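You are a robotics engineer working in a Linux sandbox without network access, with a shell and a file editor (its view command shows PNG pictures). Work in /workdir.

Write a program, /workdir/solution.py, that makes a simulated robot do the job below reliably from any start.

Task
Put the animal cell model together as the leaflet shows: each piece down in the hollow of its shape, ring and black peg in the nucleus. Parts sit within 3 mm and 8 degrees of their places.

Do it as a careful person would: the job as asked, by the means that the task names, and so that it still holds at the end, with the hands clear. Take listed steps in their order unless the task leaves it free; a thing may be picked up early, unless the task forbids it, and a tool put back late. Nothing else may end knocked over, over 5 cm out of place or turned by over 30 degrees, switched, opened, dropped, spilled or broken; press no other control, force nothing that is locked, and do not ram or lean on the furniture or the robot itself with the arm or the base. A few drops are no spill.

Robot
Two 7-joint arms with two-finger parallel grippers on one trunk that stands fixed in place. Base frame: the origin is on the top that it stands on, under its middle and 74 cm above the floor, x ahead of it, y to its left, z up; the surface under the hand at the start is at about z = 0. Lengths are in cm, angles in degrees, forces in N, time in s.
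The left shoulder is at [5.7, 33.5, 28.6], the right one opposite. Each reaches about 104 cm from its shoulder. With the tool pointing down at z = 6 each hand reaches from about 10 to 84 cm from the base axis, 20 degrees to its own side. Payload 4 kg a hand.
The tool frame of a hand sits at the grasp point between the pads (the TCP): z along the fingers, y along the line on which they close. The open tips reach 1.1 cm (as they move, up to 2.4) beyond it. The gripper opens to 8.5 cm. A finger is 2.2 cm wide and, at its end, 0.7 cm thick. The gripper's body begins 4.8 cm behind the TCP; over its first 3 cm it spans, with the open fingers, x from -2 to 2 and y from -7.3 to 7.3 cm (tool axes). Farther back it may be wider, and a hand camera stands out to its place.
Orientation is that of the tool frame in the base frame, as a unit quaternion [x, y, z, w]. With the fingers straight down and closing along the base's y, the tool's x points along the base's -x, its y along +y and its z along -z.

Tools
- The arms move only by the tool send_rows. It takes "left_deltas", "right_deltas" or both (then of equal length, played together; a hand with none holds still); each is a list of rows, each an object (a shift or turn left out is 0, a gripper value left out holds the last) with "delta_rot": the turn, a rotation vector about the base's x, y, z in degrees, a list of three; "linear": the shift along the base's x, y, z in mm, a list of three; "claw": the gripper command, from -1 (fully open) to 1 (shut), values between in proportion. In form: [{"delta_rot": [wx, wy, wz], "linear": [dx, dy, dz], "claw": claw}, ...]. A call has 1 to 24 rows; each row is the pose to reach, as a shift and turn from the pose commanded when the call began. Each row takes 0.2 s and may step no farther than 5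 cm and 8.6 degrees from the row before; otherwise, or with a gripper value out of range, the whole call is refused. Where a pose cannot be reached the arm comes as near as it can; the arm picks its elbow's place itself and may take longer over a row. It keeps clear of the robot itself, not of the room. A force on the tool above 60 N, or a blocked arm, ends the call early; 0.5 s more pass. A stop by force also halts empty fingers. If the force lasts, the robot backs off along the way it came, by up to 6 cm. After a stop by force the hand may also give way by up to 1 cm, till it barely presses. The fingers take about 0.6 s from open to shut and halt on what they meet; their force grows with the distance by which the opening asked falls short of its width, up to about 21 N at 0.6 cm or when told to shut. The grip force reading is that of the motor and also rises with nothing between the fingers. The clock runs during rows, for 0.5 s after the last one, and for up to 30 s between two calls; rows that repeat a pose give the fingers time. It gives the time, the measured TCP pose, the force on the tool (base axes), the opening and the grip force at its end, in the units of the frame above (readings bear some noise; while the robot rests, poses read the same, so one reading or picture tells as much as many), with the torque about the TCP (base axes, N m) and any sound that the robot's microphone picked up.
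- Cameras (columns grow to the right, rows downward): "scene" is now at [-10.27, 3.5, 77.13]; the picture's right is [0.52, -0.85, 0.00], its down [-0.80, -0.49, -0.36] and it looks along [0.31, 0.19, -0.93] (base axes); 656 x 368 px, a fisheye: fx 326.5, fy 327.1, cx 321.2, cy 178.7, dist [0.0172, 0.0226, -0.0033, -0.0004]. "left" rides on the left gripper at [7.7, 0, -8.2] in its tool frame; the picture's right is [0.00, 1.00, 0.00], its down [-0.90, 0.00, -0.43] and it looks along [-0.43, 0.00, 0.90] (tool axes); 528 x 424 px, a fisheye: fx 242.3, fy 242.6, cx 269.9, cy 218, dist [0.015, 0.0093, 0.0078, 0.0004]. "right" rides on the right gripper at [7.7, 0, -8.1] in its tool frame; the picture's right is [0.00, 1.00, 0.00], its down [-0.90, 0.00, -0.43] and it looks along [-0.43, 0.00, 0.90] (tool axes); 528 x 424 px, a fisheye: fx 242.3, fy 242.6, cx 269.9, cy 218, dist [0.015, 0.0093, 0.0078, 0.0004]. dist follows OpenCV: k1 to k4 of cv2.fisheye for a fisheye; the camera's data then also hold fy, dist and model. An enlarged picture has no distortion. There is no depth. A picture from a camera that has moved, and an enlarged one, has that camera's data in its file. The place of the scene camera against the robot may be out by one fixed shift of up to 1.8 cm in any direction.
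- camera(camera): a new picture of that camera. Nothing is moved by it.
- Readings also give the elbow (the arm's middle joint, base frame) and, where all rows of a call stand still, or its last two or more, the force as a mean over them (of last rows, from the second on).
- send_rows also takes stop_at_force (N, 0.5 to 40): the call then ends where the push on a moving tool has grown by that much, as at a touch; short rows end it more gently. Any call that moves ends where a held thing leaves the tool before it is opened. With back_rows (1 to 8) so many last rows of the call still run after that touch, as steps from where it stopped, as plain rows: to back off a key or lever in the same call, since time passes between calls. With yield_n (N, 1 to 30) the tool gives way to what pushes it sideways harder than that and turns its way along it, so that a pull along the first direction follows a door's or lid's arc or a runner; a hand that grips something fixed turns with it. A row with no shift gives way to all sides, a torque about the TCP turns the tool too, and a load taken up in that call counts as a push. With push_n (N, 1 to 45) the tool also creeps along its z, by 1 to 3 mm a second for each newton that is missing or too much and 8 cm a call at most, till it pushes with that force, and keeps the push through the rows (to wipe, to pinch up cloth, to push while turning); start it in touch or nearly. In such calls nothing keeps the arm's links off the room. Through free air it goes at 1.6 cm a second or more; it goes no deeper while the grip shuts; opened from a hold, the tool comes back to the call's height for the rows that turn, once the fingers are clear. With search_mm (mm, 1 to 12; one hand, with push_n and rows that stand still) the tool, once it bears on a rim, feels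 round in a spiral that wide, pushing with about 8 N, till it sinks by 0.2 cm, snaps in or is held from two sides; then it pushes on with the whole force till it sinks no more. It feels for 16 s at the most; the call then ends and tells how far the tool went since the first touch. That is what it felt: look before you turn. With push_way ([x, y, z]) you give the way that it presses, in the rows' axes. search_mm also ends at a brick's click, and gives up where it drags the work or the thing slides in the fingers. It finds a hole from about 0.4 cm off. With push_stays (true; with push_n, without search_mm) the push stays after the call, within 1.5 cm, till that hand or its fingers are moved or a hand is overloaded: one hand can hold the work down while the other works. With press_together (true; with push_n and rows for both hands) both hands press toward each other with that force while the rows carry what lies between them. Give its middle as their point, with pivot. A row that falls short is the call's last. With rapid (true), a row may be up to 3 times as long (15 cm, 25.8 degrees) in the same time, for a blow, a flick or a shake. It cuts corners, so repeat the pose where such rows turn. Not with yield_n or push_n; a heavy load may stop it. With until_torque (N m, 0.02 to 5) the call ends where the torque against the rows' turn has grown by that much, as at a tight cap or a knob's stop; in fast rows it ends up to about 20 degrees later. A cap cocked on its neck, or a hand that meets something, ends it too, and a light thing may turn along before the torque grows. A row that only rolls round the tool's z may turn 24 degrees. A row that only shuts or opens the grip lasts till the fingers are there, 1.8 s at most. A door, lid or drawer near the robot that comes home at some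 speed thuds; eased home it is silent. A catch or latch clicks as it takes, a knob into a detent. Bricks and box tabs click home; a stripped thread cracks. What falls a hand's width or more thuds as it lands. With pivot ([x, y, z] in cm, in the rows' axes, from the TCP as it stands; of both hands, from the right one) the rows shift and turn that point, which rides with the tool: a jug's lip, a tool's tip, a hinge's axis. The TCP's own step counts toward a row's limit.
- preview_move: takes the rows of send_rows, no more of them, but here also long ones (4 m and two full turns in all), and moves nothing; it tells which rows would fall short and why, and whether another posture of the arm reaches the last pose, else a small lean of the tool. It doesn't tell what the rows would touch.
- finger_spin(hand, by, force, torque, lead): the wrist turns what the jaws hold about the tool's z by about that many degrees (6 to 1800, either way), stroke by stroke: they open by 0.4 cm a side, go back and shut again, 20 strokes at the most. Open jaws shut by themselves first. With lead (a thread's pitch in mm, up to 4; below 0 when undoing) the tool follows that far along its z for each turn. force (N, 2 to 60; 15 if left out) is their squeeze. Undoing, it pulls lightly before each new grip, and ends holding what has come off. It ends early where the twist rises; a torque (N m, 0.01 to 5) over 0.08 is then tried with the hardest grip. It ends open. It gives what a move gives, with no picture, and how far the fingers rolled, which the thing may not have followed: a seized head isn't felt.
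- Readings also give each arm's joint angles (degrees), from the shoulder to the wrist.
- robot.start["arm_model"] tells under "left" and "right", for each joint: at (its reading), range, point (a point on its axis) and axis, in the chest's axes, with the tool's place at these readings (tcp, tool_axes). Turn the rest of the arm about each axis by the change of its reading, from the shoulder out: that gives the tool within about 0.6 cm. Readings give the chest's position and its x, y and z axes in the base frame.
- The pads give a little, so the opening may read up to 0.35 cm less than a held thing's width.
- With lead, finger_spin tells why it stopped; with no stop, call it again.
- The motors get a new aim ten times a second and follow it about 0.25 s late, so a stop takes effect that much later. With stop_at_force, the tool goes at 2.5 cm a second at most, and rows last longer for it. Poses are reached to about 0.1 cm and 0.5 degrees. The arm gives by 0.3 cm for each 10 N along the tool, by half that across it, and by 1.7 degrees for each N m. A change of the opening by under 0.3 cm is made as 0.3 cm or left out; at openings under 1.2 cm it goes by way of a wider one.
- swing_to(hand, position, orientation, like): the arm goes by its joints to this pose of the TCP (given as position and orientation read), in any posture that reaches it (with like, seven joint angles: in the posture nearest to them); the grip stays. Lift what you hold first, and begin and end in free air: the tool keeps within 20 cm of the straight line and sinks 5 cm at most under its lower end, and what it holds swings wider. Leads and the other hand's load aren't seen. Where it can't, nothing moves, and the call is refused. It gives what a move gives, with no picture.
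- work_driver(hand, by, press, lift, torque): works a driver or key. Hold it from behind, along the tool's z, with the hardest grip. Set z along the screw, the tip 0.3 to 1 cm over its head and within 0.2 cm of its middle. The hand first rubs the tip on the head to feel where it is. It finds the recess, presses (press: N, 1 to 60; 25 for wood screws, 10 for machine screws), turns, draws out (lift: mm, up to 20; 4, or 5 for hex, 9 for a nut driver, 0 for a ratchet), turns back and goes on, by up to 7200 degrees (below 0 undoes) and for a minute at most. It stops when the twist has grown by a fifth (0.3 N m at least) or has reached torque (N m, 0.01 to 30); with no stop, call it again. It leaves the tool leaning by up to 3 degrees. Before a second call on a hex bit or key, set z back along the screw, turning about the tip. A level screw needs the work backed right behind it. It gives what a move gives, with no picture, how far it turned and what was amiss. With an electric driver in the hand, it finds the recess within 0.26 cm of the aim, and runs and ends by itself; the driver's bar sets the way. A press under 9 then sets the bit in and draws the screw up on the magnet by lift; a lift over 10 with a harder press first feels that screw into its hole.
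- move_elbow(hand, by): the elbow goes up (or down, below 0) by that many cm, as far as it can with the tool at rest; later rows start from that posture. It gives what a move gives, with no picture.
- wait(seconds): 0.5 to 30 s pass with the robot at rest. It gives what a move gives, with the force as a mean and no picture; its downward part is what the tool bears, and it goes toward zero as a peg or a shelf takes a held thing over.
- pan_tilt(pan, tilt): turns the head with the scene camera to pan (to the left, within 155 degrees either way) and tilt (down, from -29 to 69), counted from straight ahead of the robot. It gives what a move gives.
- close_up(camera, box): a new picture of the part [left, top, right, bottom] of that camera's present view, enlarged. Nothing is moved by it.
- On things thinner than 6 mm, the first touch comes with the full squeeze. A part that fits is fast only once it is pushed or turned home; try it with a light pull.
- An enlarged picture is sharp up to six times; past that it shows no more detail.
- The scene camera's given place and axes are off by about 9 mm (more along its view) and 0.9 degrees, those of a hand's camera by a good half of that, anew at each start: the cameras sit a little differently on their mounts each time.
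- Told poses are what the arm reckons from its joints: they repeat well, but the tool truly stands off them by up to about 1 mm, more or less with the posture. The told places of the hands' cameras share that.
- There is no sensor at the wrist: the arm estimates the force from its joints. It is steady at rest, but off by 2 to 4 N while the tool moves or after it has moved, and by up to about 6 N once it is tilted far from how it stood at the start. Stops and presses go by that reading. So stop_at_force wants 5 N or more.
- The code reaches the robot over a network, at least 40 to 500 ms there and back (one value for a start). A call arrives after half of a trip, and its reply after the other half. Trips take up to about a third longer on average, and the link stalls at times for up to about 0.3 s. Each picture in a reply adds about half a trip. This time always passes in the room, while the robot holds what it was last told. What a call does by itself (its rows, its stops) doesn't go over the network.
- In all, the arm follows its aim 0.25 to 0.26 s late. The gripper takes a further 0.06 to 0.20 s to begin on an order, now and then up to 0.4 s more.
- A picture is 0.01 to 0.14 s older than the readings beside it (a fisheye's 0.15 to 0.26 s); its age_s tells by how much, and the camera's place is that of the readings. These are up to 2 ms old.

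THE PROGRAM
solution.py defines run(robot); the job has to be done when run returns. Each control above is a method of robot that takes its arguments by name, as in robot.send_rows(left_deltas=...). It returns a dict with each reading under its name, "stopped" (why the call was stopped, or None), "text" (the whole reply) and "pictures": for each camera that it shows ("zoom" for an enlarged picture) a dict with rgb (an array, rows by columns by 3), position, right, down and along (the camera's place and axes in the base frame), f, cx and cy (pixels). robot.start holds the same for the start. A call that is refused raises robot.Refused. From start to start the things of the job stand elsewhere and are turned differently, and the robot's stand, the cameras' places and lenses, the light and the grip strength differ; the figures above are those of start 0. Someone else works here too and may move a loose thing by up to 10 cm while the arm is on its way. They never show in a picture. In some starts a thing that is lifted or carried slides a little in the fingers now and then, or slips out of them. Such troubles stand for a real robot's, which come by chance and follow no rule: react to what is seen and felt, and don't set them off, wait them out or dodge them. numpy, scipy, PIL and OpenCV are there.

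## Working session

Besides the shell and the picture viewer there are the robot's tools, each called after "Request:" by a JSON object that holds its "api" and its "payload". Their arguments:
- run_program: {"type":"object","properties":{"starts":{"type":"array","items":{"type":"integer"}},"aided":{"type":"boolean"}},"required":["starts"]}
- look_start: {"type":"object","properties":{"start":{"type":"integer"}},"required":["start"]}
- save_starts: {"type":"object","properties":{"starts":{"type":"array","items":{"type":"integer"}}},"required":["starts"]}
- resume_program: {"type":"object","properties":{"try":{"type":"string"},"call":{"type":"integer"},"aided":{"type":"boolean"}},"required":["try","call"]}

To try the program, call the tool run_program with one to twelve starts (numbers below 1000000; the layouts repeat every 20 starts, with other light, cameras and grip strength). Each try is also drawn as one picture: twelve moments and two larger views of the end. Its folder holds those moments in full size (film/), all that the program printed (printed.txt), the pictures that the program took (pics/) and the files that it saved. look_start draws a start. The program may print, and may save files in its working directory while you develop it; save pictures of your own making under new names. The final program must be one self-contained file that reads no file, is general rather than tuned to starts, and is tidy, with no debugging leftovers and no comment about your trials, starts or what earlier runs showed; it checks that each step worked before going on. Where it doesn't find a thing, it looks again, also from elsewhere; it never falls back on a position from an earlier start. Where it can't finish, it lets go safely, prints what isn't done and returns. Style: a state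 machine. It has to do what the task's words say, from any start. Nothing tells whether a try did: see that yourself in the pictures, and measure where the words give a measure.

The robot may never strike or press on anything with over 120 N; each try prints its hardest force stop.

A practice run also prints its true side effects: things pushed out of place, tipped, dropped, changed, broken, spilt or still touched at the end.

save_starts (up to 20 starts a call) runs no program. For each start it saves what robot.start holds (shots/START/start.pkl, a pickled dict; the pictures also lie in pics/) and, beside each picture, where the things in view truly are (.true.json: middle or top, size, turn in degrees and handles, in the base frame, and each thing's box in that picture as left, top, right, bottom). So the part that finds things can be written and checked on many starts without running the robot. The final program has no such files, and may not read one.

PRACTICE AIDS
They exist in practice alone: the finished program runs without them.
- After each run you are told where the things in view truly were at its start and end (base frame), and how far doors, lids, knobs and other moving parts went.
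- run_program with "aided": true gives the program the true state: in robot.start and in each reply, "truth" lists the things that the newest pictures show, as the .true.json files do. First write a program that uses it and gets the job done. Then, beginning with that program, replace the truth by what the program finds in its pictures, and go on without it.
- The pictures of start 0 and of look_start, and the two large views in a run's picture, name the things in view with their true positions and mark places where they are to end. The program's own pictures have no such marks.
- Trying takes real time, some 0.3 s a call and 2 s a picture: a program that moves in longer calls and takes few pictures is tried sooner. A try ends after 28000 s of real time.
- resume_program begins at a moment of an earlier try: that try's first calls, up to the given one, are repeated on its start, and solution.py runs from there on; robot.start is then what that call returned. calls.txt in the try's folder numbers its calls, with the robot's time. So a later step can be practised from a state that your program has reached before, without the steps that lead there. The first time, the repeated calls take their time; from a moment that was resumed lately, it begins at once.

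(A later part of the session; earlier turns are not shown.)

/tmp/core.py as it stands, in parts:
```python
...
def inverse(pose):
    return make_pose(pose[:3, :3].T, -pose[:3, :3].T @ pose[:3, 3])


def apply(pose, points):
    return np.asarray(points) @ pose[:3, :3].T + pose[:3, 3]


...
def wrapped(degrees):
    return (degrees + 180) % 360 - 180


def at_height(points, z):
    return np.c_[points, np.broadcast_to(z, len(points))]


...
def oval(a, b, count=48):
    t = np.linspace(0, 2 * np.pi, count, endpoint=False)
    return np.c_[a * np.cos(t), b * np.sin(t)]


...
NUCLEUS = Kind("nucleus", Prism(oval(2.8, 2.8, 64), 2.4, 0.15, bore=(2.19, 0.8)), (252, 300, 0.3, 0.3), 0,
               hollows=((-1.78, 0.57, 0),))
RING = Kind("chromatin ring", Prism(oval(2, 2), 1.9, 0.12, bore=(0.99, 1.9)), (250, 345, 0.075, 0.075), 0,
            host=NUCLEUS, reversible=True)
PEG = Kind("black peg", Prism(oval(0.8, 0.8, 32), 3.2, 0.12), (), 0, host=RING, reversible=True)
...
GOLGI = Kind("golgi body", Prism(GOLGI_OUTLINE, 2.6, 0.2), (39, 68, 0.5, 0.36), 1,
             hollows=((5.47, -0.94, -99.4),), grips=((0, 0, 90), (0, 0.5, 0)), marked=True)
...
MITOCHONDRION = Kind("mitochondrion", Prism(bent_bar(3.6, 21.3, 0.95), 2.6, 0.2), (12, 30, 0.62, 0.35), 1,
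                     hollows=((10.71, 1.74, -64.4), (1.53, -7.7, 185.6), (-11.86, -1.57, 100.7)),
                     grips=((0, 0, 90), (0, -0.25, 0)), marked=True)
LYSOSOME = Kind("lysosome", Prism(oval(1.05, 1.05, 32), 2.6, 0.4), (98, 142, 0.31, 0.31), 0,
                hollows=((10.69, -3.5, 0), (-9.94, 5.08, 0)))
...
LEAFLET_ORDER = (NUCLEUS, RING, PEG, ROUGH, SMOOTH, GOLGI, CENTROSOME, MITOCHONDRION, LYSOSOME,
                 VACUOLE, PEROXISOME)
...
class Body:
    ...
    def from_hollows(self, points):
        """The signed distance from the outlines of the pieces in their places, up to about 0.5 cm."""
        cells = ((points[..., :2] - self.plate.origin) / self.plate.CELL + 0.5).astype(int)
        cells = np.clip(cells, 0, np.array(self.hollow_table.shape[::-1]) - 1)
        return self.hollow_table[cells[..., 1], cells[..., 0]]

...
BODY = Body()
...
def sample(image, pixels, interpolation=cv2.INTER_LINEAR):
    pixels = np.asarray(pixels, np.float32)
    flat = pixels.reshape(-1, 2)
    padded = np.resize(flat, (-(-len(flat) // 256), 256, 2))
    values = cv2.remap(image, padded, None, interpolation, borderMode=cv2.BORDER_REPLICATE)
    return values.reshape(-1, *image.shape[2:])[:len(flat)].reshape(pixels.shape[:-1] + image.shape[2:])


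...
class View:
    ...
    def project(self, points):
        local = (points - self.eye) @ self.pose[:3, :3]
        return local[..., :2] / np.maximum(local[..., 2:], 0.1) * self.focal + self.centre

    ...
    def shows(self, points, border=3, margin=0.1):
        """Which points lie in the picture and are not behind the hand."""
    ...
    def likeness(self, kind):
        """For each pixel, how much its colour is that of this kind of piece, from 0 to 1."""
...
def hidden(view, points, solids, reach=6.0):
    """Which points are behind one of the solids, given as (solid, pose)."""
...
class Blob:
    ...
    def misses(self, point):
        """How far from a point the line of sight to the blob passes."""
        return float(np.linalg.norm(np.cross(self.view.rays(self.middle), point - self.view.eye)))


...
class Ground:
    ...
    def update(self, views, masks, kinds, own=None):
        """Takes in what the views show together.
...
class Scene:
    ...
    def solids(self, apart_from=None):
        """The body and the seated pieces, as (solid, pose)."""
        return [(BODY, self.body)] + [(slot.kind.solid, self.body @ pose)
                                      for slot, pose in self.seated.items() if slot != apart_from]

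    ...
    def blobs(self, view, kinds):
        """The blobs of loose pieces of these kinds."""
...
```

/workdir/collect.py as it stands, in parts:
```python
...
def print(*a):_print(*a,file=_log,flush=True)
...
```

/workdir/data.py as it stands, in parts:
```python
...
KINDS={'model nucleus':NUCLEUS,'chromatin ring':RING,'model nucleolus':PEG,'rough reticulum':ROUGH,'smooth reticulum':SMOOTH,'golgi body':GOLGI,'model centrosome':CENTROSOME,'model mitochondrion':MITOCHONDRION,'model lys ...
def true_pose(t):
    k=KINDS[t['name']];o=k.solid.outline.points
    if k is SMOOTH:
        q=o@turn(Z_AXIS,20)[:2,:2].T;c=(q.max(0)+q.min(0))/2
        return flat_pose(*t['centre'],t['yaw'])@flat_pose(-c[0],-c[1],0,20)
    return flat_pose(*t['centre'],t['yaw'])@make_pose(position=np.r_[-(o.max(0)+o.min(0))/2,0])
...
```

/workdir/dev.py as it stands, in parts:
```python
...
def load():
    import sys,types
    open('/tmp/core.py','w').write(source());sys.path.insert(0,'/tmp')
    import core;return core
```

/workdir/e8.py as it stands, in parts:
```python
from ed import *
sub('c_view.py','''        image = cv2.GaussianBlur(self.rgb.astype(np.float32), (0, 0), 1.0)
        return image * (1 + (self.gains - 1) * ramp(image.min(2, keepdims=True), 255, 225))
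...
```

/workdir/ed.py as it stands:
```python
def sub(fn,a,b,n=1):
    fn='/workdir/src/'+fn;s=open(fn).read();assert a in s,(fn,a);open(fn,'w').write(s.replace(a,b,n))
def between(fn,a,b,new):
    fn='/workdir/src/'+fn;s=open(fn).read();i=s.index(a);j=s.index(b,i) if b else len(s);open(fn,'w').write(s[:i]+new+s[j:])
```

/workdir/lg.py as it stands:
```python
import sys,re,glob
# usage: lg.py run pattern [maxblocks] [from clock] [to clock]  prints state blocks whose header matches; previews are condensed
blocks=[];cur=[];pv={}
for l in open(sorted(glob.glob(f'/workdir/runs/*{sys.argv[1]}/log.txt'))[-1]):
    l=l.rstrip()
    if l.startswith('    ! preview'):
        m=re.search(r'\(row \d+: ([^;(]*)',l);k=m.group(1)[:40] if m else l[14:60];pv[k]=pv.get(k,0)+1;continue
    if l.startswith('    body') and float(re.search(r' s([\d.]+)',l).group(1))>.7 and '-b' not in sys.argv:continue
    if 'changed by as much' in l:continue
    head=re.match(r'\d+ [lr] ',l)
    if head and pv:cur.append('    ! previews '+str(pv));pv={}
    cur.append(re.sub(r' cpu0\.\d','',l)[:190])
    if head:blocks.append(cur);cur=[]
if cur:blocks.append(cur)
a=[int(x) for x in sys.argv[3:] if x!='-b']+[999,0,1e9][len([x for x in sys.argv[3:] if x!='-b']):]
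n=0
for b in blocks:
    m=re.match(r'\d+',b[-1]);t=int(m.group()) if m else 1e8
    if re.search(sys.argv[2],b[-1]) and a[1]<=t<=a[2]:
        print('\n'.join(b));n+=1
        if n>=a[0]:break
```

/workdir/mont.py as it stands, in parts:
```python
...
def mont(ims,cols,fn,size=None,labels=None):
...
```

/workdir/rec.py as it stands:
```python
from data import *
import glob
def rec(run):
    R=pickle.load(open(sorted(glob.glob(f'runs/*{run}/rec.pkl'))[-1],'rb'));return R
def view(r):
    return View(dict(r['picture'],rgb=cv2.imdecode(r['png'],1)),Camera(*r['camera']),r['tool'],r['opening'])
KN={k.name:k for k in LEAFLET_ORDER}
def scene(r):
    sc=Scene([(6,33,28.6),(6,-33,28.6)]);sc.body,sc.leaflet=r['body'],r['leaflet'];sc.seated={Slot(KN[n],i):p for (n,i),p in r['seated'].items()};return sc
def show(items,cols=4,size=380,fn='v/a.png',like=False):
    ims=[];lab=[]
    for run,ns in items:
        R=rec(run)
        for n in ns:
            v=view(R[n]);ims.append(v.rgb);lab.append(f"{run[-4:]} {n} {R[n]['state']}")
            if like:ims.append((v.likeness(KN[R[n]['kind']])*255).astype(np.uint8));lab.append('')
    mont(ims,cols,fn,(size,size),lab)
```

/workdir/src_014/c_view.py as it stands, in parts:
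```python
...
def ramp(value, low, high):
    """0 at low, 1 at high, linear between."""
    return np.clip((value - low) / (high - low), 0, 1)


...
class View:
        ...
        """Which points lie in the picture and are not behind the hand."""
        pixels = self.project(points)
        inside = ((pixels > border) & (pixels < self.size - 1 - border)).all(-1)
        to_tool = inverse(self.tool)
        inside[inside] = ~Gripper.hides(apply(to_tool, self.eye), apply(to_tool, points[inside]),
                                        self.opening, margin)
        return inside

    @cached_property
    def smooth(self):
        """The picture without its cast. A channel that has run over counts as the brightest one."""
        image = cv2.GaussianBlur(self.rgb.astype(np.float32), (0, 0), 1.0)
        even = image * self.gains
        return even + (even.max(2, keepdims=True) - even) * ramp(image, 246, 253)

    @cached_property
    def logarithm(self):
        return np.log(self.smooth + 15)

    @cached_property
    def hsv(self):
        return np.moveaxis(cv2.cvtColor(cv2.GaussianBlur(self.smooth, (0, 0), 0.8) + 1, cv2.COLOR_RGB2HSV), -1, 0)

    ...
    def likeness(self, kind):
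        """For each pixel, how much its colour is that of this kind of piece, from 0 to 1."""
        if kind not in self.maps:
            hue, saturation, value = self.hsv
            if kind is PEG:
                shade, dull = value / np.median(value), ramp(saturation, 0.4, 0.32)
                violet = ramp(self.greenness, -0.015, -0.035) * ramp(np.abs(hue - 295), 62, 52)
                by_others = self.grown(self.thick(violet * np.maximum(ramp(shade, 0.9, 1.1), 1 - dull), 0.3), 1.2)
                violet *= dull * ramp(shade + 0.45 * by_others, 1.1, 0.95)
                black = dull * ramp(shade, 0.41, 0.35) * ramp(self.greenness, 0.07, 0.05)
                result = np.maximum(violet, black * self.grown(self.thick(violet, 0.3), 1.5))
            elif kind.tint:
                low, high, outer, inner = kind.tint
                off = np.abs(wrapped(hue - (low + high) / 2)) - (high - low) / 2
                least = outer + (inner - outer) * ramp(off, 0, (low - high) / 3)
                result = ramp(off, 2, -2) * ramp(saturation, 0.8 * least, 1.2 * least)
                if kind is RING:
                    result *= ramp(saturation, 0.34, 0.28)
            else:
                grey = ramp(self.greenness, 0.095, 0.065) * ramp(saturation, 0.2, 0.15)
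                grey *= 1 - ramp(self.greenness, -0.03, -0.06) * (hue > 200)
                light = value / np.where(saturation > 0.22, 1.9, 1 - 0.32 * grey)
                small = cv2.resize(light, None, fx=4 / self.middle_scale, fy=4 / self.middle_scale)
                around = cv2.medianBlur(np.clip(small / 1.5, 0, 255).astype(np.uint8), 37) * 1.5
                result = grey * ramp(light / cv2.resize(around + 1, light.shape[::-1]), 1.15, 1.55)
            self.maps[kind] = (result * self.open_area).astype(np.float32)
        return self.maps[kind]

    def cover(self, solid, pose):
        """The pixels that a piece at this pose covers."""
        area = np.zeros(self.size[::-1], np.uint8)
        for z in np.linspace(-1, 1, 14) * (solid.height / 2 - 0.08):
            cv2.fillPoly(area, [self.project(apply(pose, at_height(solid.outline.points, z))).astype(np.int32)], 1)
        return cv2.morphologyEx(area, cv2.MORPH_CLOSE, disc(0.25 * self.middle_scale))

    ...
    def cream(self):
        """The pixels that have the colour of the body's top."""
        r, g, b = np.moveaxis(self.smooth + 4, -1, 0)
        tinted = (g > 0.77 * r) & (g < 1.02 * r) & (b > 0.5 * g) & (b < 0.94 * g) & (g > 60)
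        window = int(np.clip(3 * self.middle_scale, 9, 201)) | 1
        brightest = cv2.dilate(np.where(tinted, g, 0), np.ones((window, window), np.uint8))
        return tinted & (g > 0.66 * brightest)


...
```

View /workdir/v/a.png

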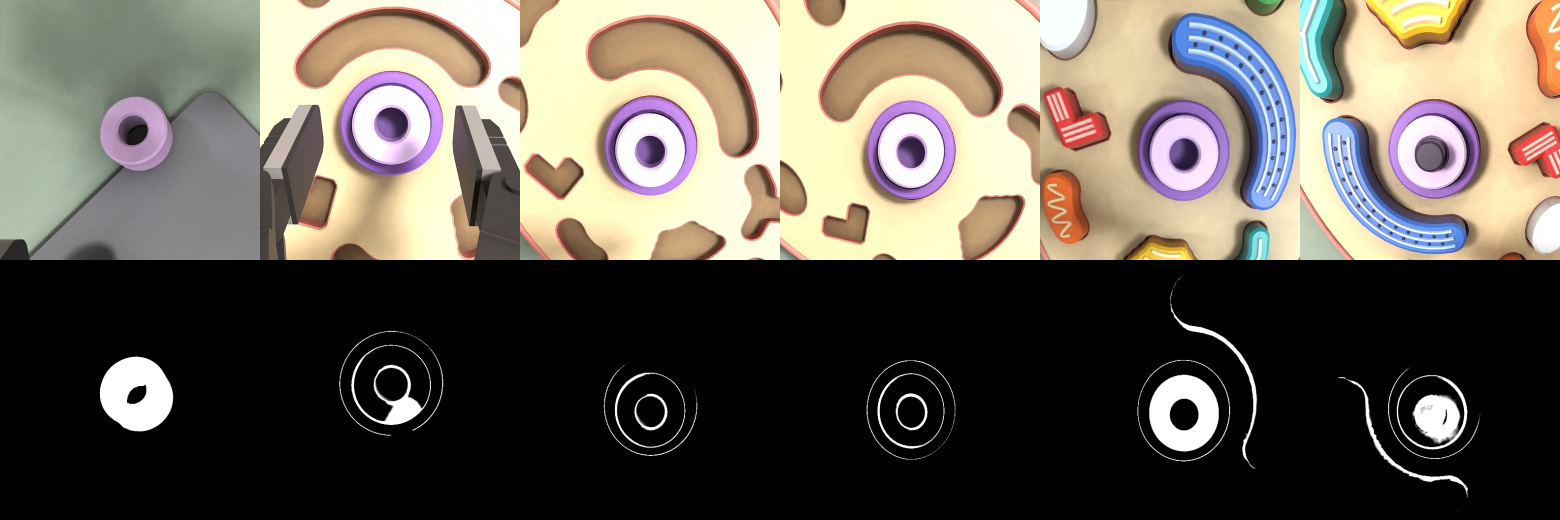

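```bash
cd /workdir && python3 lg.py 014_start226 'mitoch (choose|inspect|seek)' 70 | cut -c1-130 | head -40; echo; python3 lg.py 014_start235 'mitoch (choose|inspect|seek|drop|plan|grasp)' 70 | cut -c1-130 | head -70; echo; python3 lg.py 014_start234 'black|golgi  (choose|insp|seek)' 70 | cut -c1-130 | head -60
```

```text
475 l mitoch choose->INSPECT [50.0, 33.0, 2.0]
485 l mitoch inspect->CHOOSE
487 r mitoch choose->INSPECT [51.0, -25.0, 2.0]
    fit [150, 151] q0.91 [50.84, -24.93, 1.72] lean 11
494 r mitoch inspect->PLAN
521 r mitoch choose->INSPECT [34.0, -36.0, 2.0]
    fit [159, 160] q0.85 [34.41, -36.39, 1.86] lean 11
529 r mitoch inspect->PLAN
561 l mitoch choose->INSPECT [50.0, 67.0, 2.0]
567 l mitoch inspect->CHOOSE
567 l mitoch choose->SEEK
578 l mitoch seek->CHOOSE
578 l mitoch choose->SEEK
622 l mitoch seek->CHOOSE cpu4.0
622 l mitoch choose->INSPECT [50.0, 33.0, 2.0]
627 l mitoch inspect->CHOOSE
627 l mitoch choose->INSPECT [28.0, 10.0, 4.0]
    fit [197, 198] q0.61 [28.33, 9.71, 2.37] lean 102
    fit [197, 198] q0.61 [28.33, 9.71, 2.37] lean 102
640 l mitoch inspect->CHOOSE cpu1.2
640 l mitoch choose->INSPECT [50.0, 32.0, 2.0]
    fit [201, 202] q0.92 [50.55, 32.48, 2.0] lean 0
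648 l mitoch inspect->PLAN

    ! go failed left [25.4, 11.0, 10.0] [45.7, 47.4, 35.5] [-1.2, 71.0, -100.2, 129.7, 69.0, 85.3, 126.8]
    ! go failed left [25.4, 11.0, 20.0] [45.7, 47.4, 35.5] [-4.4, 62.1, -112.2, 120.4, 54.9, 92.7, 133.6]
    ! go failed left [28.5, 3.6, 30.0] [45.7, 47.4, 35.5] [4.4, 54.9, -110.5, 95.7, 51.6, 103.1, 144.9]
366 r mitoch choose->INSPECT [25.0, 33.0, 2.0]
    fit [67, 68] q0.90 [24.68, 33.15, 1.97] lean 0
377 r mitoch inspect->PLAN
377 r mitoch plan->GRASP slot [33.0, 6.0] tilt 0/0 w2.07 +1.7/1.2 c2.5
    refit [69] mitoch q0.86 n75 [0.02, -0.0, 0.0] [-0.0, 0.0, 0.5]
    feel True [0.06, -0.03, -0.05] F [-0.8, -2.5, 0.1] w 3.74
    grip 0 -> 2.09 39.8
388 r mitoch grasp->CARRY
400 r mitoch choose->INSPECT [24.0, -16.0, 2.0]
    fit [73, 74] q0.83 [23.47, -16.29, 2.04] lean 17
408 r mitoch inspect->PLAN
408 r mitoch plan->GRASP slot [20.0, 12.0] tilt -17/0 w2.07 +1.7/1.2 c2.1
    refit [75] mitoch q0.90 n79 [-0.02, 0.17, -0.0] [0.0, 0.0, -0.1]
    feel True [-0.05, -0.08, -0.02] F [-1.6, 0.7, 1.5] w 3.74
    grip 0 -> 2.09 39.6
419 r mitoch grasp->CARRY
431 r mitoch choose->INSPECT [31.0, -28.0, 2.0]
    fit [80, 82] q0.83 [30.82, -28.2, 1.94] lean 0
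441 r mitoch inspect->PLAN
441 r mitoch plan->GRASP slot [11.0, 3.0] tilt -20/-20 w4.52 +1.7/1.2 c7.7
    refit [83] mitoch q0.96 n72 [0.07, -0.04, 0.0] [-0.0, 0.0, 0.1]
    feel True [0.01, 0.08, 0.01] F [-1.4, -0.4, -1.0] w 6.23
    grip 0 -> 4.54 39.7
    ! send_rows stopped in row 6 (right hand): the held thing left the tool; the commanded pose is now the measured one
454 r mitoch grasp->DROPPED
The mitochondrion slipped from the fingers.
    grip 5.14 -> 5.11 0.0
461 r mitoch dropped->CHOOSE
461 r mitoch choose->INSPECT [29.0, -28.0, 2.0]
    fit [85, 87] q0.77 [29.11, -28.27, 1.61] lean 90
    fit [85, 87, 88, 89] q0.80 [29.09, -28.25, 1.53] lean 90
474 r mitoch inspect->PLAN cpu1.9
474 r mitoch plan->GRASP SPOT [38.0, -28.0] tilt -10/-10 w4.52 +1.7/1.2 c7.7
    refit [90] mitoch q0.88 n72 [0.01, -0.01, 0.0] [-0.0, 0.0, 0.0]
    feel True [-0.0, -0.03, -0.04] F [-0.9, -1.2, 1.0] w 6.23
    grip 0 -> 4.54 39.3
486 r mitoch grasp->CARRY
    fit [92, 93] q0.82 [38.07, -27.98, 2.02] lean 90
    fit [92, 93, 94, 95] q0.83 [38.05, -27.98, 1.56] lean 90
514 r mitoch inspect->PLAN cpu1.9
514 r mitoch plan->GRASP SPOT [38.0, -28.0] tilt 50/-40 w4.52 +1.7/1.2 c16.9
    refit [96] mitoch q0.82 n55 [-0.04, 0.02, 0.0] [-0.0, -0.0, 0.1]
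    feel True [0.04, -0.01, -0.03] F [-2.0, -2.5, 1.8] w 6.23
    grip 0 -> 4.54 39.8
527 r mitoch grasp->CARRY
549 r mitoch inspect->CHOOSE
549 r mitoch choose->SEEK
561 r mitoch seek->CHOOSE
561 r mitoch choose->SEEK
593 r mitoch seek->CHOOSE cpu3.3
593 r mitoch choose->INSPECT [38.0, -28.0, 2.0]
    fit [126, 127] q0.93 [38.0, -28.01, 1.95] lean 0
598 r mitoch inspect->PLAN
598 r mitoch plan->GRASP slot [11.0, 3.0] tilt -20/-20 w4.52 +1.7/1.2 c8.6
    refit [128] mitoch q0.96 n72 [-0.0, -0.03, 0.0] [0.0, 0.0, -0.1]
    feel True [0.04, -0.03, 0.05] F [-2.9, -1.9, 0.0] w 6.23
    grip 0 -> 4.54 39.8
614 r mitoch grasp->CARRY

161 l black  choose->INSPECT [28.0, 48.0, 2.0]
    fit [33, 34] q0.84 [27.71, 47.51, 2.24] lean 0
170 l black  inspect->PLAN
170 l black  plan->GRASP slot [35.0, 9.0] tilt 0/0 w1.60 +1.7/1.2 c1.9
    refit [35] black  q0.92 n54 [0.04, 0.0, -0.0] [0.0, 0.0, -0.0]
    feel True [-0.0, -0.06, -0.0] F [-0.9, -0.3, 0.9] w 3.36
    grip 0 -> 1.65 37.4
184 l black  grasp->CARRY
188 l black  carry->ALIGN
    held 36 black  q0.64 n25 [-0.01, 0.0, -0.01] [-0.2, -0.3, -0.0]
    feel True [-0.08, -0.04, 0.02] F [1.9, -0.3, -0.5] w 1.65
    held 37 black  q0.73 n32 [0.46, -0.03, -0.25] [0.2, 19.5, -0.1]
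191 l black  align->PUT_BACK
    ! go failed left [35.4, 8.6, 11.2] [27.3, 47.7, 11.4] [46.8, 26.0, 9.2, 114.9, -5.5, 39.9, -108.3]
191 l black  put_back->SET_DOWN
    held 38 black  q0.80 n32 [-0.01, -0.01, -0.01] [0.2, 0.4, -0.1]
    feel False [0.03, 0.01, 3.37] F [0.1, -0.5, 0.5] w 1.61
    grip 3.3 -> 3.36 0.0
199 l black  set_down->INSPECT
    fit [39, 40] q0.53 [34.88, 8.83, 5.63] lean 35
    fit [39, 40, 41] q0.48 [35.4, 8.71, 5.66] lean 0
211 l black  inspect->CHOOSE
300 r golgi  choose->SEEK
308 r golgi  seek->CHOOSE
308 r golgi  choose->SEEK
362 r golgi  seek->CHOOSE cpu3.8
362 r golgi  choose->INSPECT [48.0, -29.0, 2.0]
    fit [80, 81] q0.84 [48.65, -28.97, 1.97] lean 0
370 r golgi  inspect->PLAN
```

```bash
cd /workdir && python3 -c "
from rec import *
for run,t0,t1 in (('014_start226',475,486),('014_start226',622,628),('014_start235',535,550),('014_start234',186,200)):
    R=rec(run)
    print(run,[(n,r['state'],round(r['clock'])) for n,r in enumerate(R) if t0<=r['clock']<=t1])
R=rec('014_start234');print([(n,r['side'],r['state'],r['point'].round().tolist()) for n,r in enumerate(R[:24])])
"
```

```text
014_start226 [(148, 'inspect', 482), (149, 'inspect', 485)]
014_start226 [(195, 'inspect', 624), (196, 'inspect', 627)]
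014_start235 [(98, 'inspect', 547), (99, 'inspect', 549)]
014_start234 [(36, 'align', 188), (37, 'align', 191), (38, 'set_down', 191)]
[(0, 'right', 'find_body', [32.0, 5.0, 2.0]), (1, 'right', 'calibrate', [35.0, 7.0, 3.0]), (2, 'right', 'calibrate', [35.0, -2.0, 3.0]), (3, 'right', 'calibrate', [35.0, 16.0, 3.0]), (4, 'right', 'calibrate', [35.0, 7.0, 3.0]), (5, 'right', 'survey', [33.0, -14.0, 1.0]), (6, 'right', 'survey', [22.0, -14.0, 1.0]), (7, 'right', 'survey', [44.0, -14.0, 1.0]), (8, 'right', 'survey', [33.0, -34.0, 1.0]), (9, 'right', 'survey', [22.0, -34.0, 1.0]), (10, 'right', 'survey', [44.0, -34.0, 1.0]), (11, 'left', 'calibrate', [35.0, 7.0, 3.0]), (12, 'left', 'calibrate', [35.0, -2.0, 3.0]), (13, 'left', 'calibrate', [35.0, 16.0, 3.0]), (14, 'left', 'calibrate', [35.0, 7.0, 3.0]), (15, 'left', 'survey', [33.0, 28.0, 1.0]), (16, 'left', 'survey', [22.0, 28.0, 1.0]), (17, 'left', 'survey', [44.0, 28.0, 1.0]), (18, 'left', 'survey', [33.0, 48.0, 1.0]), (19, 'left', 'survey', [22.0, 48.0, 1.0]), (20, 'left', 'survey', [44.0, 48.0, 1.0]), (21, 'left', 'inspect', [34.0, 35.0, 2.0]), (22, 'left', 'inspect', [34.0, 35.0, 2.0]), (23, 'left', 'grasp', [34.0, 35.0, 2.0])]
```

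```bash
cd /workdir && python3 -c "
from rec import *
ims=[];lk=[]
for run,ns,k in (('014_start226',(148,149),MITOCHONDRION),('014_start235',(98,99),MITOCHONDRION),('014_start234',(7,10),GOLGI)):
    R=rec(run)
    for n in ns:
        v=view(R[n]);ims.append(v.rgb);lk.append((v.likeness(k)*255).astype(np.uint8));sc=scene(R[n])
        print(run,n,[(round(b.weight,2),b.whole,round(b.misses(R[n]['point']),1)) for b in sc.blobs(v,[k])],v.gains.round(2))
R=rec('014_start234')
ex=[view(R[n]).rgb for n in (36,37,38,39)]
mont(ims+lk+ex,6,'v/a.png',(270,270),['']*16)"
```

```text
014_start226 148 [] [0.97 1.   0.98]
014_start226 149 [(np.float64(0.01), np.True_, 0.2)] [0.97 1.   0.98]
014_start235 98 [] [1.   1.   0.98]
014_start235 99 [(np.float64(0.27), np.True_, 0.2)] [1.   1.   0.98]
014_start234 7 [(np.float64(0.01), np.False_, 13.7)] [0.93 1.   1.02]
014_start234 10 [(np.float64(0.01), np.True_, 6.9)] [0.93 1.   1.02]
```

View /workdir/v/a.png

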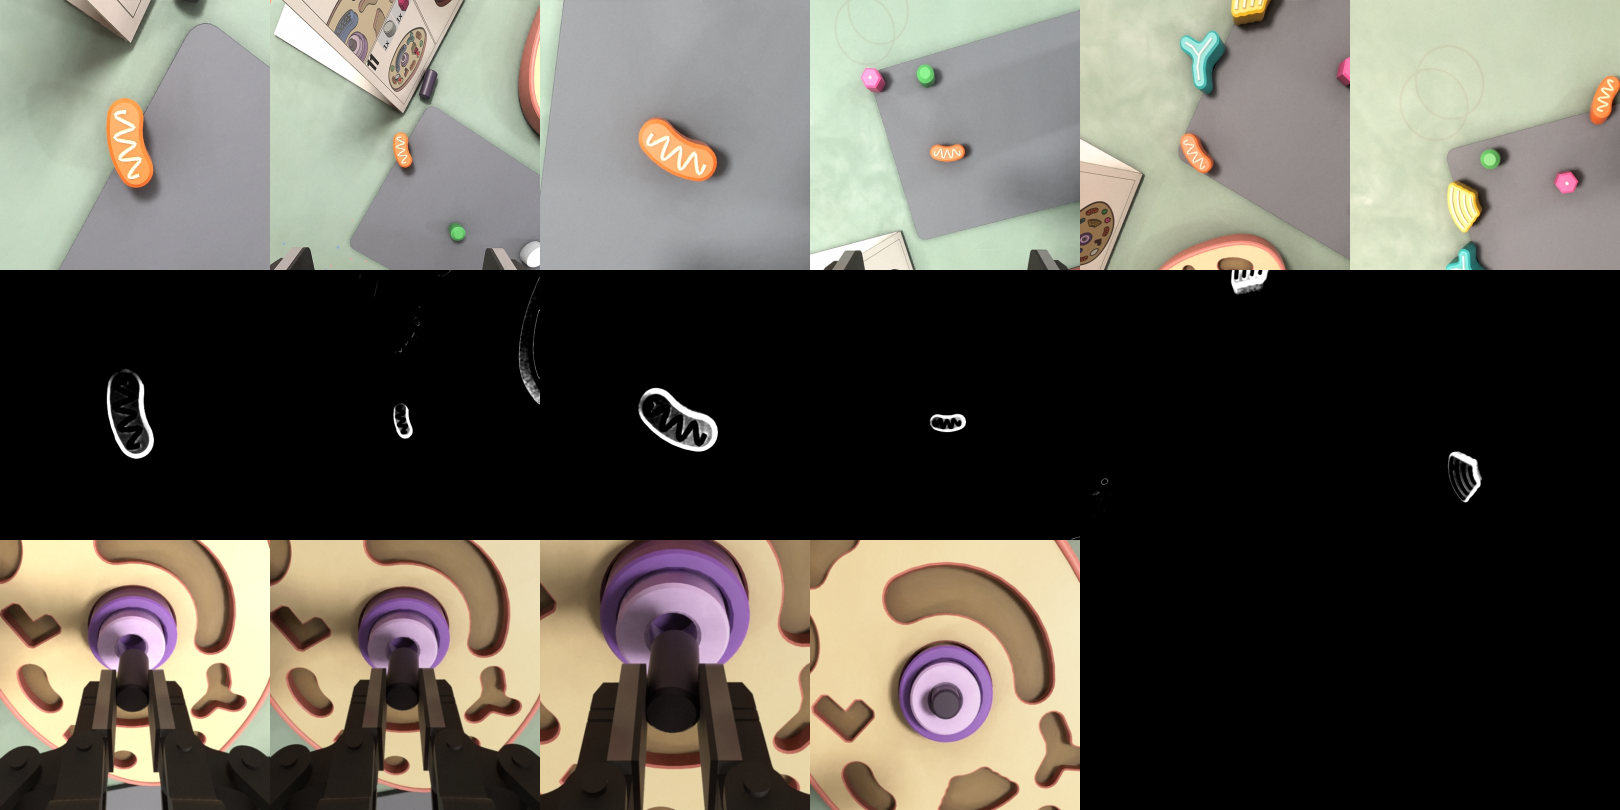

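```bash
cd /workdir && cat > t21.py <<'EOF'
from rec import *
from multiprocessing import Pool
def work(folder):
    out=[]
    R=pickle.load(open(folder+'/rec.pkl','rb'))
    for n,r in enumerate(R):
        if r['state'] not in('survey','inspect','review','calibrate') or r['body'] is None:continue
        v=view(r)
        if (v.rgb.max(2)>246).mean()<.0005 or abs(v.gains-1).max()==0:continue
        sc=scene(r);H=np.dstack([*v.hsv,cv2.GaussianBlur(v.rgb,(0,0),1.).max(2).astype(np.float32)])
        for t in r['truth']:
            k=KINDS.get(t.get('name'))
            if not k or not k.tint or abs(t['centre'][2]-k.solid.height/2-.6)>.06 and abs(t['centre'][2]-3.7)>.15 and abs(t['centre'][2]-5)>.1:continue
            o=k.solid.outline;p=apply(true_pose(t),at_height(o.middles-.4*o.normals,k.solid.height/2))
            if not v.shows(p).all() or hidden(v,p,sc.solids()[1:],6).mean()>.3:continue
            s=sample(H,v.project(p));out.append((k.name,folder[-3:],n,*np.median(s,0),sample(v.likeness(k),v.project(p)).mean()))
        p=apply(sc.body,BODY.edge_points-.5*BODY.edge_outward)[::7];p=p[v.shows(p)];p=p[~hidden(v,p,sc.solids()[1:])&(BODY.from_hollows(apply(inverse(sc.body),p))>.4)]
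        if len(p)>8:
            s=sample(H,v.project(p));s=s[s[:,3]>250]
            if len(s)>4:out.append(('cream',folder[-3:],n,np.median(s[:,0]),np.percentile(s[:,1],90),*np.median(s,0)[2:],0))
    return out
with Pool(2) as p:O=sum(p.map(work,sorted(glob.glob('runs/01[34]*'))),[])
for k in [k.name for k in LEAFLET_ORDER if k.tint]+['cream']:
  for clip in (0,1):
    q=np.array([o[3:] for o in O if o[0]==k and (o[6]>250)==clip],float)
    if len(q):
        h=wrapped(q[:,0]) if k=='centrosome' else q[:,0]
        print(k[:8].ljust(8),clip,len(q),'hue',np.percentile(h,(0,2,50,98,100)).round(),'sat',np.percentile(q[:,1],(0,2,10,50,100)).round(2),'like',np.percentile(q[:,4],(0,2,10)).round(2))
pickle.dump(O,open('v/t21.pkl','wb'))
EOF
time python3 t21.py; cat runs/01[1234]*/log.txt | grep '^    held' | python3 -c "
import sys,re
n=0
for l in sys.stdin:
    n+=1
    a=[float(x) for x in re.findall(r'-?\d+\.\d+',l)]
    if max(abs(a[1]),abs(a[3]))>.25 or abs(a[5])>5:print(l.strip())
print(n)"
```

```text
nucleus  0 246 hue [270. 271. 274. 276. 283.] sat [0.21 0.25 0.3  0.41 0.46] like [0.26 0.33 0.5 ]
nucleus  1 2 hue [274. 274. 274. 275. 275.] sat [0.23 0.24 0.25 0.32 0.42] like [0.24 0.25 0.31]
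chromati 0 136 hue [277. 279. 289. 308. 316.] sat [0.09 0.1  0.13 0.16 0.2 ] like [0.71 0.95 1.  ]
chromati 1 116 hue [  0.   0. 300. 301. 304.] sat [0.   0.   0.   0.11 0.17] like [0. 0. 0.]
rough re 0 199 hue [211. 214. 218. 220. 221.] sat [0.24 0.28 0.36 0.46 0.6 ] like [0.33 0.47 0.65]
rough re 1 23 hue [195. 199. 214. 217. 218.] sat [0.15 0.17 0.22 0.38 0.48] like [0.21 0.27 0.38]
smooth r 0 167 hue [169. 173. 176. 179. 179.] sat [0.31 0.34 0.4  0.51 0.65] like [0.77 0.93 0.98]
smooth r 1 8 hue [177. 177. 180. 180. 180.] sat [0.28 0.29 0.31 0.4  0.54] like [0.78 0.78 0.8 ]
golgi bo 0 126 hue [42. 43. 46. 55. 58.] sat [0.31 0.36 0.41 0.53 0.73] like [0.31 0.49 0.6 ]
golgi bo 1 101 hue [45. 46. 53. 60. 61.] sat [0.23 0.28 0.34 0.45 0.7 ] like [0.19 0.33 0.46]
centroso 0 258 hue [ 4.  4.  7. 11. 16.] sat [0.25 0.31 0.36 0.43 0.6 ] like [0.11 0.23 0.3 ]
centroso 1 10 hue [ 9.  9. 10. 14. 14.] sat [0.27 0.27 0.28 0.33 0.38] like [0.2  0.21 0.23]
mitochon 0 387 hue [17. 18. 21. 29. 31.] sat [0.44 0.48 0.59 0.68 0.8 ] like [0.1  0.45 0.8 ]
mitochon 1 256 hue [18. 20. 24. 33. 37.] sat [0.32 0.39 0.47 0.63 0.77] like [0.   0.   0.23]
lysosome 0 403 hue [ 95. 109. 121. 123. 124.] sat [0.3  0.33 0.39 0.45 0.48] like [0.34 0.62 0.8 ]
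peroxiso 0 113 hue [331. 334. 337. 341. 343.] sat [0.41 0.43 0.49 0.56 0.6 ] like [0.67 0.91 1.  ]
peroxiso 1 105 hue [301. 318. 334. 337. 339.] sat [0.15 0.28 0.41 0.48 0.58] like [0.   0.32 1.  ]
cream    1 116 hue [40. 41. 48. 60. 60.] sat [0.14 0.19 0.25 0.31 0.45] like [0. 0. 0.]
held 99 lysoso q0.81 n23 [-0.15, -0.05, 0.33] [0.1, 0.4, -0.0]
held 88 lysoso q0.83 n23 [-0.16, -0.03, 0.35] [0.1, 0.5, -0.0]
held 61 centro q0.75 n32 [0.2, 0.01, -0.14] [-0.0, -6.9, -0.1]
held 90 lysoso q0.84 n23 [-0.13, -0.02, 0.59] [0.0, 0.7, -0.0]
held 67 centro q0.73 n28 [-0.07, -0.0, 0.23] [-0.0, -5.8, 0.1]
held 81 mitoch q0.58 n40 [0.38, -0.01, 0.21] [0.1, 8.2, 0.0]
held 83 mitoch q0.80 n36 [-0.49, 0.01, 0.16] [0.2, -7.5, -0.7]
held 61 centro q0.77 n27 [0.05, 0.02, 0.04] [0.0, -5.1, 0.2]
held 86 lysoso q0.87 n23 [-0.17, 0.01, 0.28] [-0.0, 0.1, 0.0]
held 74 mitoch q0.62 n26 [-0.32, -0.02, 0.25] [0.0, 1.7, -0.5]
held 110 mitoch q0.88 n36 [0.02, -0.01, 0.39] [0.0, -0.3, 0.2]
held 145 peroxi q0.88 n19 [-0.01, 0.01, 0.39] [0.0, -0.1, -0.1]
held 43 black  q0.84 n29 [0.4, 0.04, -0.23] [-0.1, 15.3, 0.0]
held 44 black  q0.92 n22 [-0.6, -0.02, 0.46] [-0.0, -16.6, 0.0]
held 85 mitoch q0.43 n48 [-0.28, 0.06, 0.36] [-0.2, 0.4, 0.0]
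held 66 mitoch q0.84 n45 [0.21, 0.08, 0.77] [-0.5, 5.8, 0.7]
held 93 lysoso q0.82 n22 [0.0, 0.05, 0.46] [0.0, -0.4, 0.0]
held 123 peroxi q0.92 n19 [-0.05, 0.0, 0.29] [0.0, -0.2, 0.0]
held 147 peroxi q0.90 n23 [-0.02, 0.04, 0.56] [0.0, -0.8, -0.0]
held 191 peroxi q0.96 n21 [-0.14, 0.02, 0.42] [0.0, -0.3, -0.0]
held 211 peroxi q0.93 n21 [-0.1, -0.01, 0.33] [0.0, -0.3, -0.1]
held 110 lysoso q0.93 n21 [-0.1, -0.01, 0.26] [-0.0, -0.4, -0.0]
held 54 golgi  q0.87 n69 [0.14, 0.02, 0.3] [0.1, -1.6, 0.1]
held 66 centro q0.75 n33 [0.12, 0.03, -0.1] [-0.0, -7.6, -0.0]
held 67 mitoch q0.91 n37 [-0.18, -0.04, 0.32] [-0.3, -2.5, 0.2]
held 137 mitoch q0.92 n35 [-0.02, -0.01, 0.33] [-0.1, 0.0, 0.4]
held 30 chroma q0.88 n76 [-0.03, -0.02, 0.07] [0.1, 6.9, -0.0]
held 36 black  q0.93 n22 [-0.21, -0.0, 0.32] [-0.0, -0.6, 0.0]
held 177 mitoch q0.51 n39 [0.48, 0.04, -0.74] [-0.3, 19.3, 0.4]
held 148 lysoso q0.85 n22 [-0.18, -0.03, 0.32] [-0.1, 0.3, 0.0]
held 91 lysoso q0.92 n22 [-0.11, -0.01, 0.27] [-0.0, -0.1, -0.0]
held 115 peroxi q0.90 n20 [-0.08, -0.07, 0.27] [-0.1, -0.3, -0.0]
held 110 lysoso q0.88 n22 [-0.13, -0.06, 0.29] [0.1, -0.2, 0.0]
held 43 rough  q0.94 n25 [-0.07, -0.05, -0.39] [-0.1, -2.8, -1.0]
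held 46 black  q0.85 n24 [-0.19, 0.0, 0.27] [-0.3, 1.6, 0.0]
held 60 centro q0.74 n31 [0.11, -0.01, -0.02] [0.0, -8.0, -0.3]
held 60 centro q0.74 n28 [0.08, 0.03, -0.04] [-0.0, -7.3, 0.2]
held 143 centro q0.76 n32 [0.24, 0.02, -0.22] [0.1, -7.9, -0.2]
held 258 black  q0.91 n19 [-0.27, 0.02, 0.14] [-0.0, -0.1, 0.0]
held 308 chroma q0.96 n80 [0.12, 0.01, 0.44] [0.0, 11.1, -0.0]
held 61 centro q0.87 n28 [-0.07, 0.01, 0.01] [-0.0, 5.3, 0.1]
held 90 lysoso q0.91 n22 [-0.13, -0.01, 0.27] [0.1, -0.1, 0.0]
held 63 centro q0.74 n32 [0.31, -0.03, -0.28] [0.0, -7.8, -0.1]
held 95 lysoso q0.81 n24 [-0.17, 0.04, 0.32] [0.1, -0.0, 0.0]
held 37 black  q0.73 n32 [0.46, -0.03, -0.25] [0.2, 19.5, -0.1]
held 76 mitoch q0.91 n31 [-0.13, 0.0, 0.45] [0.1, 0.1, -0.5]
held 144 lysoso q0.89 n23 [-0.05, 0.03, 0.61] [0.0, -1.2, 0.0]
held 116 mitoch q0.62 n43 [0.19, 0.03, 0.01] [0.0, 6.9, 0.1]
held 118 mitoch q0.74 n44 [-0.22, -0.01, 0.05] [-0.0, -7.7, 0.7]
1189
real	0m35.938s
user	1m3.582s
sys	0m0.927s
```

```bash
cd /workdir && cat > t20.py <<'EOF'
from rec import *
import sys
from multiprocessing import Pool
def work(folder):
    out={}
    R=pickle.load(open(folder+'/rec.pkl','rb'))
    for n,r in enumerate(R):
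        if r['state'] not in('survey','inspect','seek') or n>130:continue
        v=view(r)
        if (v.rgb.max(2)>235).mean()<.0005:continue
        sc=scene(r)
        T=[(KINDS[t['name']],np.array(t['centre'])) for t in r['truth'] if t.get('name') in KINDS]
        for i,(k,c) in enumerate(T):
            if k in sc.loose_kinds and c[2]<3 and v.shows(c+at_height(oval(k.solid.radius,k.solid.radius,8),0)).all():out[folder[-3:],n,k.name[:6],i]=0
        for b in sc.blobs(v,sc.loose_kinds):
            m=[i for i,(k,c) in enumerate(T) if k is b.kind and b.misses(c)<2.5]
            key=(folder[-3:],n,b.kind.name[:6],m[0] if m else -1)
            if not m or key in out:out[key]=max(out.get(key,0),round(float(b.weight),2))
    return out
O={}
with Pool(2) as p:
    for o in p.map(work,sorted(glob.glob('runs/01[34]*'))):O.update(o)
pickle.dump(O,open(f'v/{sys.argv[1]}.pkl','wb'))
if len(sys.argv)>2:
    A=pickle.load(open(f'v/{sys.argv[2]}.pkl','rb'))
    ch=[(k,A.get(k,0),O.get(k,0)) for k in sorted(set(A)|set(O)) if abs(A.get(k,0)-O.get(k,0))>.15]
    print('true better',sum(k[3]>=0 and b>a for k,a,b in ch),'false fewer',sum(k[3]<0 and b<a for k,a,b in ch))
    print('worse',[(k,a,b) for k,a,b in ch if (k[3]>=0)==(b<a)])
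print(len(O),'weak',[(k,w) for k,w in O.items() if k[3]>=0 and w<.3])
print('false',[(k[:3],w) for k,w in O.items() if k[3]<0 and w>.4])
EOF
time python3 t20.py before | cut -c1-2500
cat > e9.py <<'EOF'
from ed import *
sub('c_view.py','''                result = ramp(off, 2, -2) * ramp(saturation, 0.8 * least, 1.2 * least)
                if kind is RING:
''','''                result = ramp(off, 2, -2) * ramp(saturation, 0.8 * least, 1.2 * least)
                akin = np.where(saturation > 0.55 * inner, off < 9, kind is RING)
                result = np.maximum(result, self.washed_out(result > 0.5, akin, 4.5 * kind.solid.radius ** 2))
                if kind is RING:
''')
sub('c_view.py','''    def cover(self, solid, pose):
''','''    def washed_out(self, sure, akin, largest):
        """The glaring pixels of an akin colour that form a patch with sure ones, of at most so many square cm."""
        glaring = akin & self.glare
        count, parts, stats, _ = cv2.connectedComponentsWithStats((sure | glaring).astype(np.uint8))
        area = stats[:, cv2.CC_STAT_AREA]
        share = np.bincount(parts[sure], minlength=count) / np.maximum(area, 1)
        return glaring & ((share > 0.07) & (area < largest * self.middle_scale ** 2))[parts]

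    def cover(self, solid, pose):
''')
sub('c_view.py','''    @cached_property
    def logarithm(self):
''','''    @cached_property
    def glare(self):
        return cv2.GaussianBlur(self.rgb.max(2), (0, 0), 1.0) > 232

    @cached_property
    def logarithm(self):
''')
sub('c_view.py','''        return tinted & (g > 0.66 * brightest)''','''        return tinted & (g > 0.66 * brightest) | (self.rgb.min(2) > 235)''')
EOF
python3 e9.py;python3 t20.py after before | cut -c1-2500
```

```text
2210 weak [(('201', 11, 'lysoso', 8), 0.01), (('201', 69, 'lysoso', 8), 0.14), (('206', 57, 'nucleu', 0), 0), (('206', 61, 'nucleu', 0), 0), (('206', 64, 'nucleu', 0), 0), (('206', 67, 'nucleu', 0), 0), (('206', 69, 'nucleu', 0), 0.02), (('206', 82, 'nucleu', 0), 0), (('206', 85, 'nucleu', 0), 0), (('206', 87, 'nucleu', 0), 0), (('206', 88, 'nucleu', 0), 0), (('206', 90, 'nucleu', 0), 0), (('206', 91, 'nucleu', 0), 0), (('206', 94, 'nucleu', 0), 0), (('206', 97, 'nucleu', 0), 0), (('206', 106, 'nucleu', 0), 0), (('206', 109, 'nucleu', 0), 0), (('206', 111, 'nucleu', 0), 0), (('206', 112, 'nucleu', 0), 0), (('206', 114, 'nucleu', 0), 0), (('206', 115, 'nucleu', 0), 0), (('206', 117, 'nucleu', 0), 0), (('206', 118, 'nucleu', 0), 0), (('209', 8, 'golgi ', 3), 0.01), (('211', 8, 'mitoch', 5), 0.06), (('211', 17, 'chroma', 12), 0), (('211', 18, 'chroma', 12), 0.21), (('211', 22, 'nucleu', 0), 0.17), (('211', 91, 'nucleu', 0), 0.05), (('213', 34, 'black ', 13), 0.15), (('217', 6, 'mitoch', 5), 0.01), (('217', 8, 'mitoch', 5), 0), (('226', 15, 'mitoch', 4), 0.29), (('226', 17, 'mitoch', 4), 0.02), (('226', 18, 'chroma', 12), 0.15), (('226', 45, 'mitoch', 4), 0.15), (('226', 110, 'golgi ', 3), 0.28), (('226', 119, 'mitoch', 4), 0.01), (('229', 8, 'golgi ', 3), 0.11), (('234', 5, 'mitoch', 5),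 0.01), (('234', 8, 'golgi ', 3), 0.01), (('234', 10, 'golgi ', 3), 0.01), (('234', 62, 'golgi ', 3), 0.01), (('234', 64, 'golgi ', 3), 0.01), (('235', 8, 'peroxi', 9), 0), (('235', 81, 'mitoch', 5), 0), (('235', 86, 'mitoch', 5), 0.01), (('235', 98, 'mitoch', 5), 0), (('235', 99, 'mitoch', 5), 0.27), (('235', 111, 'peroxi', 9), 0.01)]
false [(('206', 85, 'mitoch'), 0.41), (('208', 18, 'black '), 0.66), (('211', 22, 'chroma'), 0.7), (('211', 42, 'mitoch'), 0.41), (('211', 45, 'nucleu'), 0.96), (('211', 46, 'nucleu'), 0.92), (('211', 81, 'black '), 0.98), (('211', 81, 'vacuol'), 0.92), (('211', 91, 'chroma'), 0.95)]
true better 220 false fewer 0
worse [(('211', 8, 'golgi ', -1), 0.23, 0.41), (('217', 6, 'golgi ', -1), 0.03, 0.23), (('226', 18, 'golgi ', -1), 0.03, 0.4), (('235', 101, 'mitoch', -1), 0.13, 0.62), (('235', 102, 'mitoch', -1), 0.17, 0.57), (('235', 103, 'mitoch', -1), 0, 0.41), (('235', 117, 'mitoch', -1), 0.23, 0.6), (('235', 120, 'mitoch', -1), 0.07, 0.53)]
2246 weak [(('201', 11, 'lysoso', 8), 0.01), (('206', 57, 'nucleu', 0), 0), (('206', 61, 'nucleu', 0), 0), (('206', 64, 'nucleu', 0), 0), (('206', 67, 'nucleu', 0), 0), (('206', 69, 'nucleu', 0), 0.02), (('206', 82, 'nucleu', 0), 0), (('206', 85, 'nucleu', 0), 0), (('206', 87, 'nucleu', 0), 0), (('206', 88, 'nucleu', 0), 0), (('206', 90, 'nucleu', 0), 0), (('206', 91, 'nucleu', 0), 0), (('206', 94, 'nucleu', 0), 0), (('206', 97, 'nucleu', 0), 0), (('206', 106, 'nucleu', 0), 0), (('206', 109, 'nucleu', 0), 0), (('206', 111, 'nucleu', 0), 0), (('206', 112, 'nucleu', 0), 0), (('206', 114, 'nucleu', 0), 0), (('206', 115, 'nucleu', 0), 0), (('206', 117, 'nucleu', 0), 0), (('206', 118, 'nucleu', 0), 0), (('211', 8, 'mitoch', 5), 0.25), (('211', 22, 'nucleu', 0), 0.17), (('213', 34, 'black ', 13), 0.15)]
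false [(('206', 85, 'mitoch'), 0.41), (('208', 18, 'black '), 0.66), (('211', 8, 'golgi '), 0.41), (('211', 22, 'chroma'), 0.7), (('211', 42, 'mitoch'), 0.41), (('211', 45, 'nucleu'), 0.96), (('211', 46, 'nucleu'), 0.92), (('211', 81, 'black '), 0.98), (('211', 81, 'vacuol'), 0.92), (('211', 91, 'chroma'), 0.95), (('235', 101, 'mitoch'), 0.62), (('235', 102, 'mitoch'), 0.57), (('235', 103, 'mitoch'), 0.41), (('235', 117, 'mitoch'), 0.6), (('235', 120, 'mitoch'), 0.53)]
real	1m1.760s
user	1m46.790s
sys	0m0.924s
```

```bash
cd /workdir && python3 -c "
from rec import *
ims=[];lk=[]
for run,n,k in (('013_start201',11,LYSOSOME),('013_start211',8,MITOCHONDRION),('013_start211',22,NUCLEUS),('013_start213',34,PEG),('014_start235',101,MITOCHONDRION),('014_start226',33,RING)):
    R=rec(run)
    v=view(R[n]);ims.append(v.rgb);lk.append((v.likeness(k)*255).astype(np.uint8));sc=scene(R[n])
    print(run,n,[(round(float(b.weight),2),b.middle) for b in sc.blobs(v,[k])],v.gains.round(2),v.size)
    if k in(LYSOSOME,NUCLEUS):
        for t in R[n]['truth']:
            if KINDS.get(t['name']) is k:print([sample(np.dstack(v.hsv),v.project(np.array(t['centre'])+(d,0,1.2))[None]).round(2).tolist() for d in (0,.5,2.5)])
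mont(ims+lk,6,'v/a.png',(270,270),['']*16)"
```

```text
013_start201 11 [(0.01, array([170. , 323.5]))] [0.97 1.   0.94] [528 528]
[[[173.97999572753906, 0.019999999552965164, 136.1199951171875]], [[173.97999572753906, 0.019999999552965164, 136.1199951171875]], [[173.97999572753906, 0.019999999552965164, 136.1199951171875]]]
[[[117.38999938964844, 0.2800000011920929, 227.82000732421875]], [[117.06999969482422, 0.28999999165534973, 229.07000732421875]], [[111.31999969482422, 0.11999999731779099, 196.8699951171875]]]
013_start211 8 [(0.25, array([251. , 460.5])), (1.0, array([315.5, 310.5]))] [0.95 1.   0.99] [528 528]
013_start211 22 [(0.17, array([272.5, 276. ]))] [1.   1.   0.97] [528 528]
[[[273.6600036621094, 0.27000001072883606, 198.97999572753906]], [[273.760009765625, 0.25999999046325684, 200.61000061035156]], [[273.8699951171875, 0.25999999046325684, 226.1699981689453]]]
013_start213 34 [(0.15, array([271.5, 260. ]))] [1.1  1.   0.91] [528 528]
014_start235 101 [(0.62, array([135., 180.]))] [1.   1.   0.98] [528 528]
014_start226 33 [] [0.97 1.   0.98] [528 528]
```

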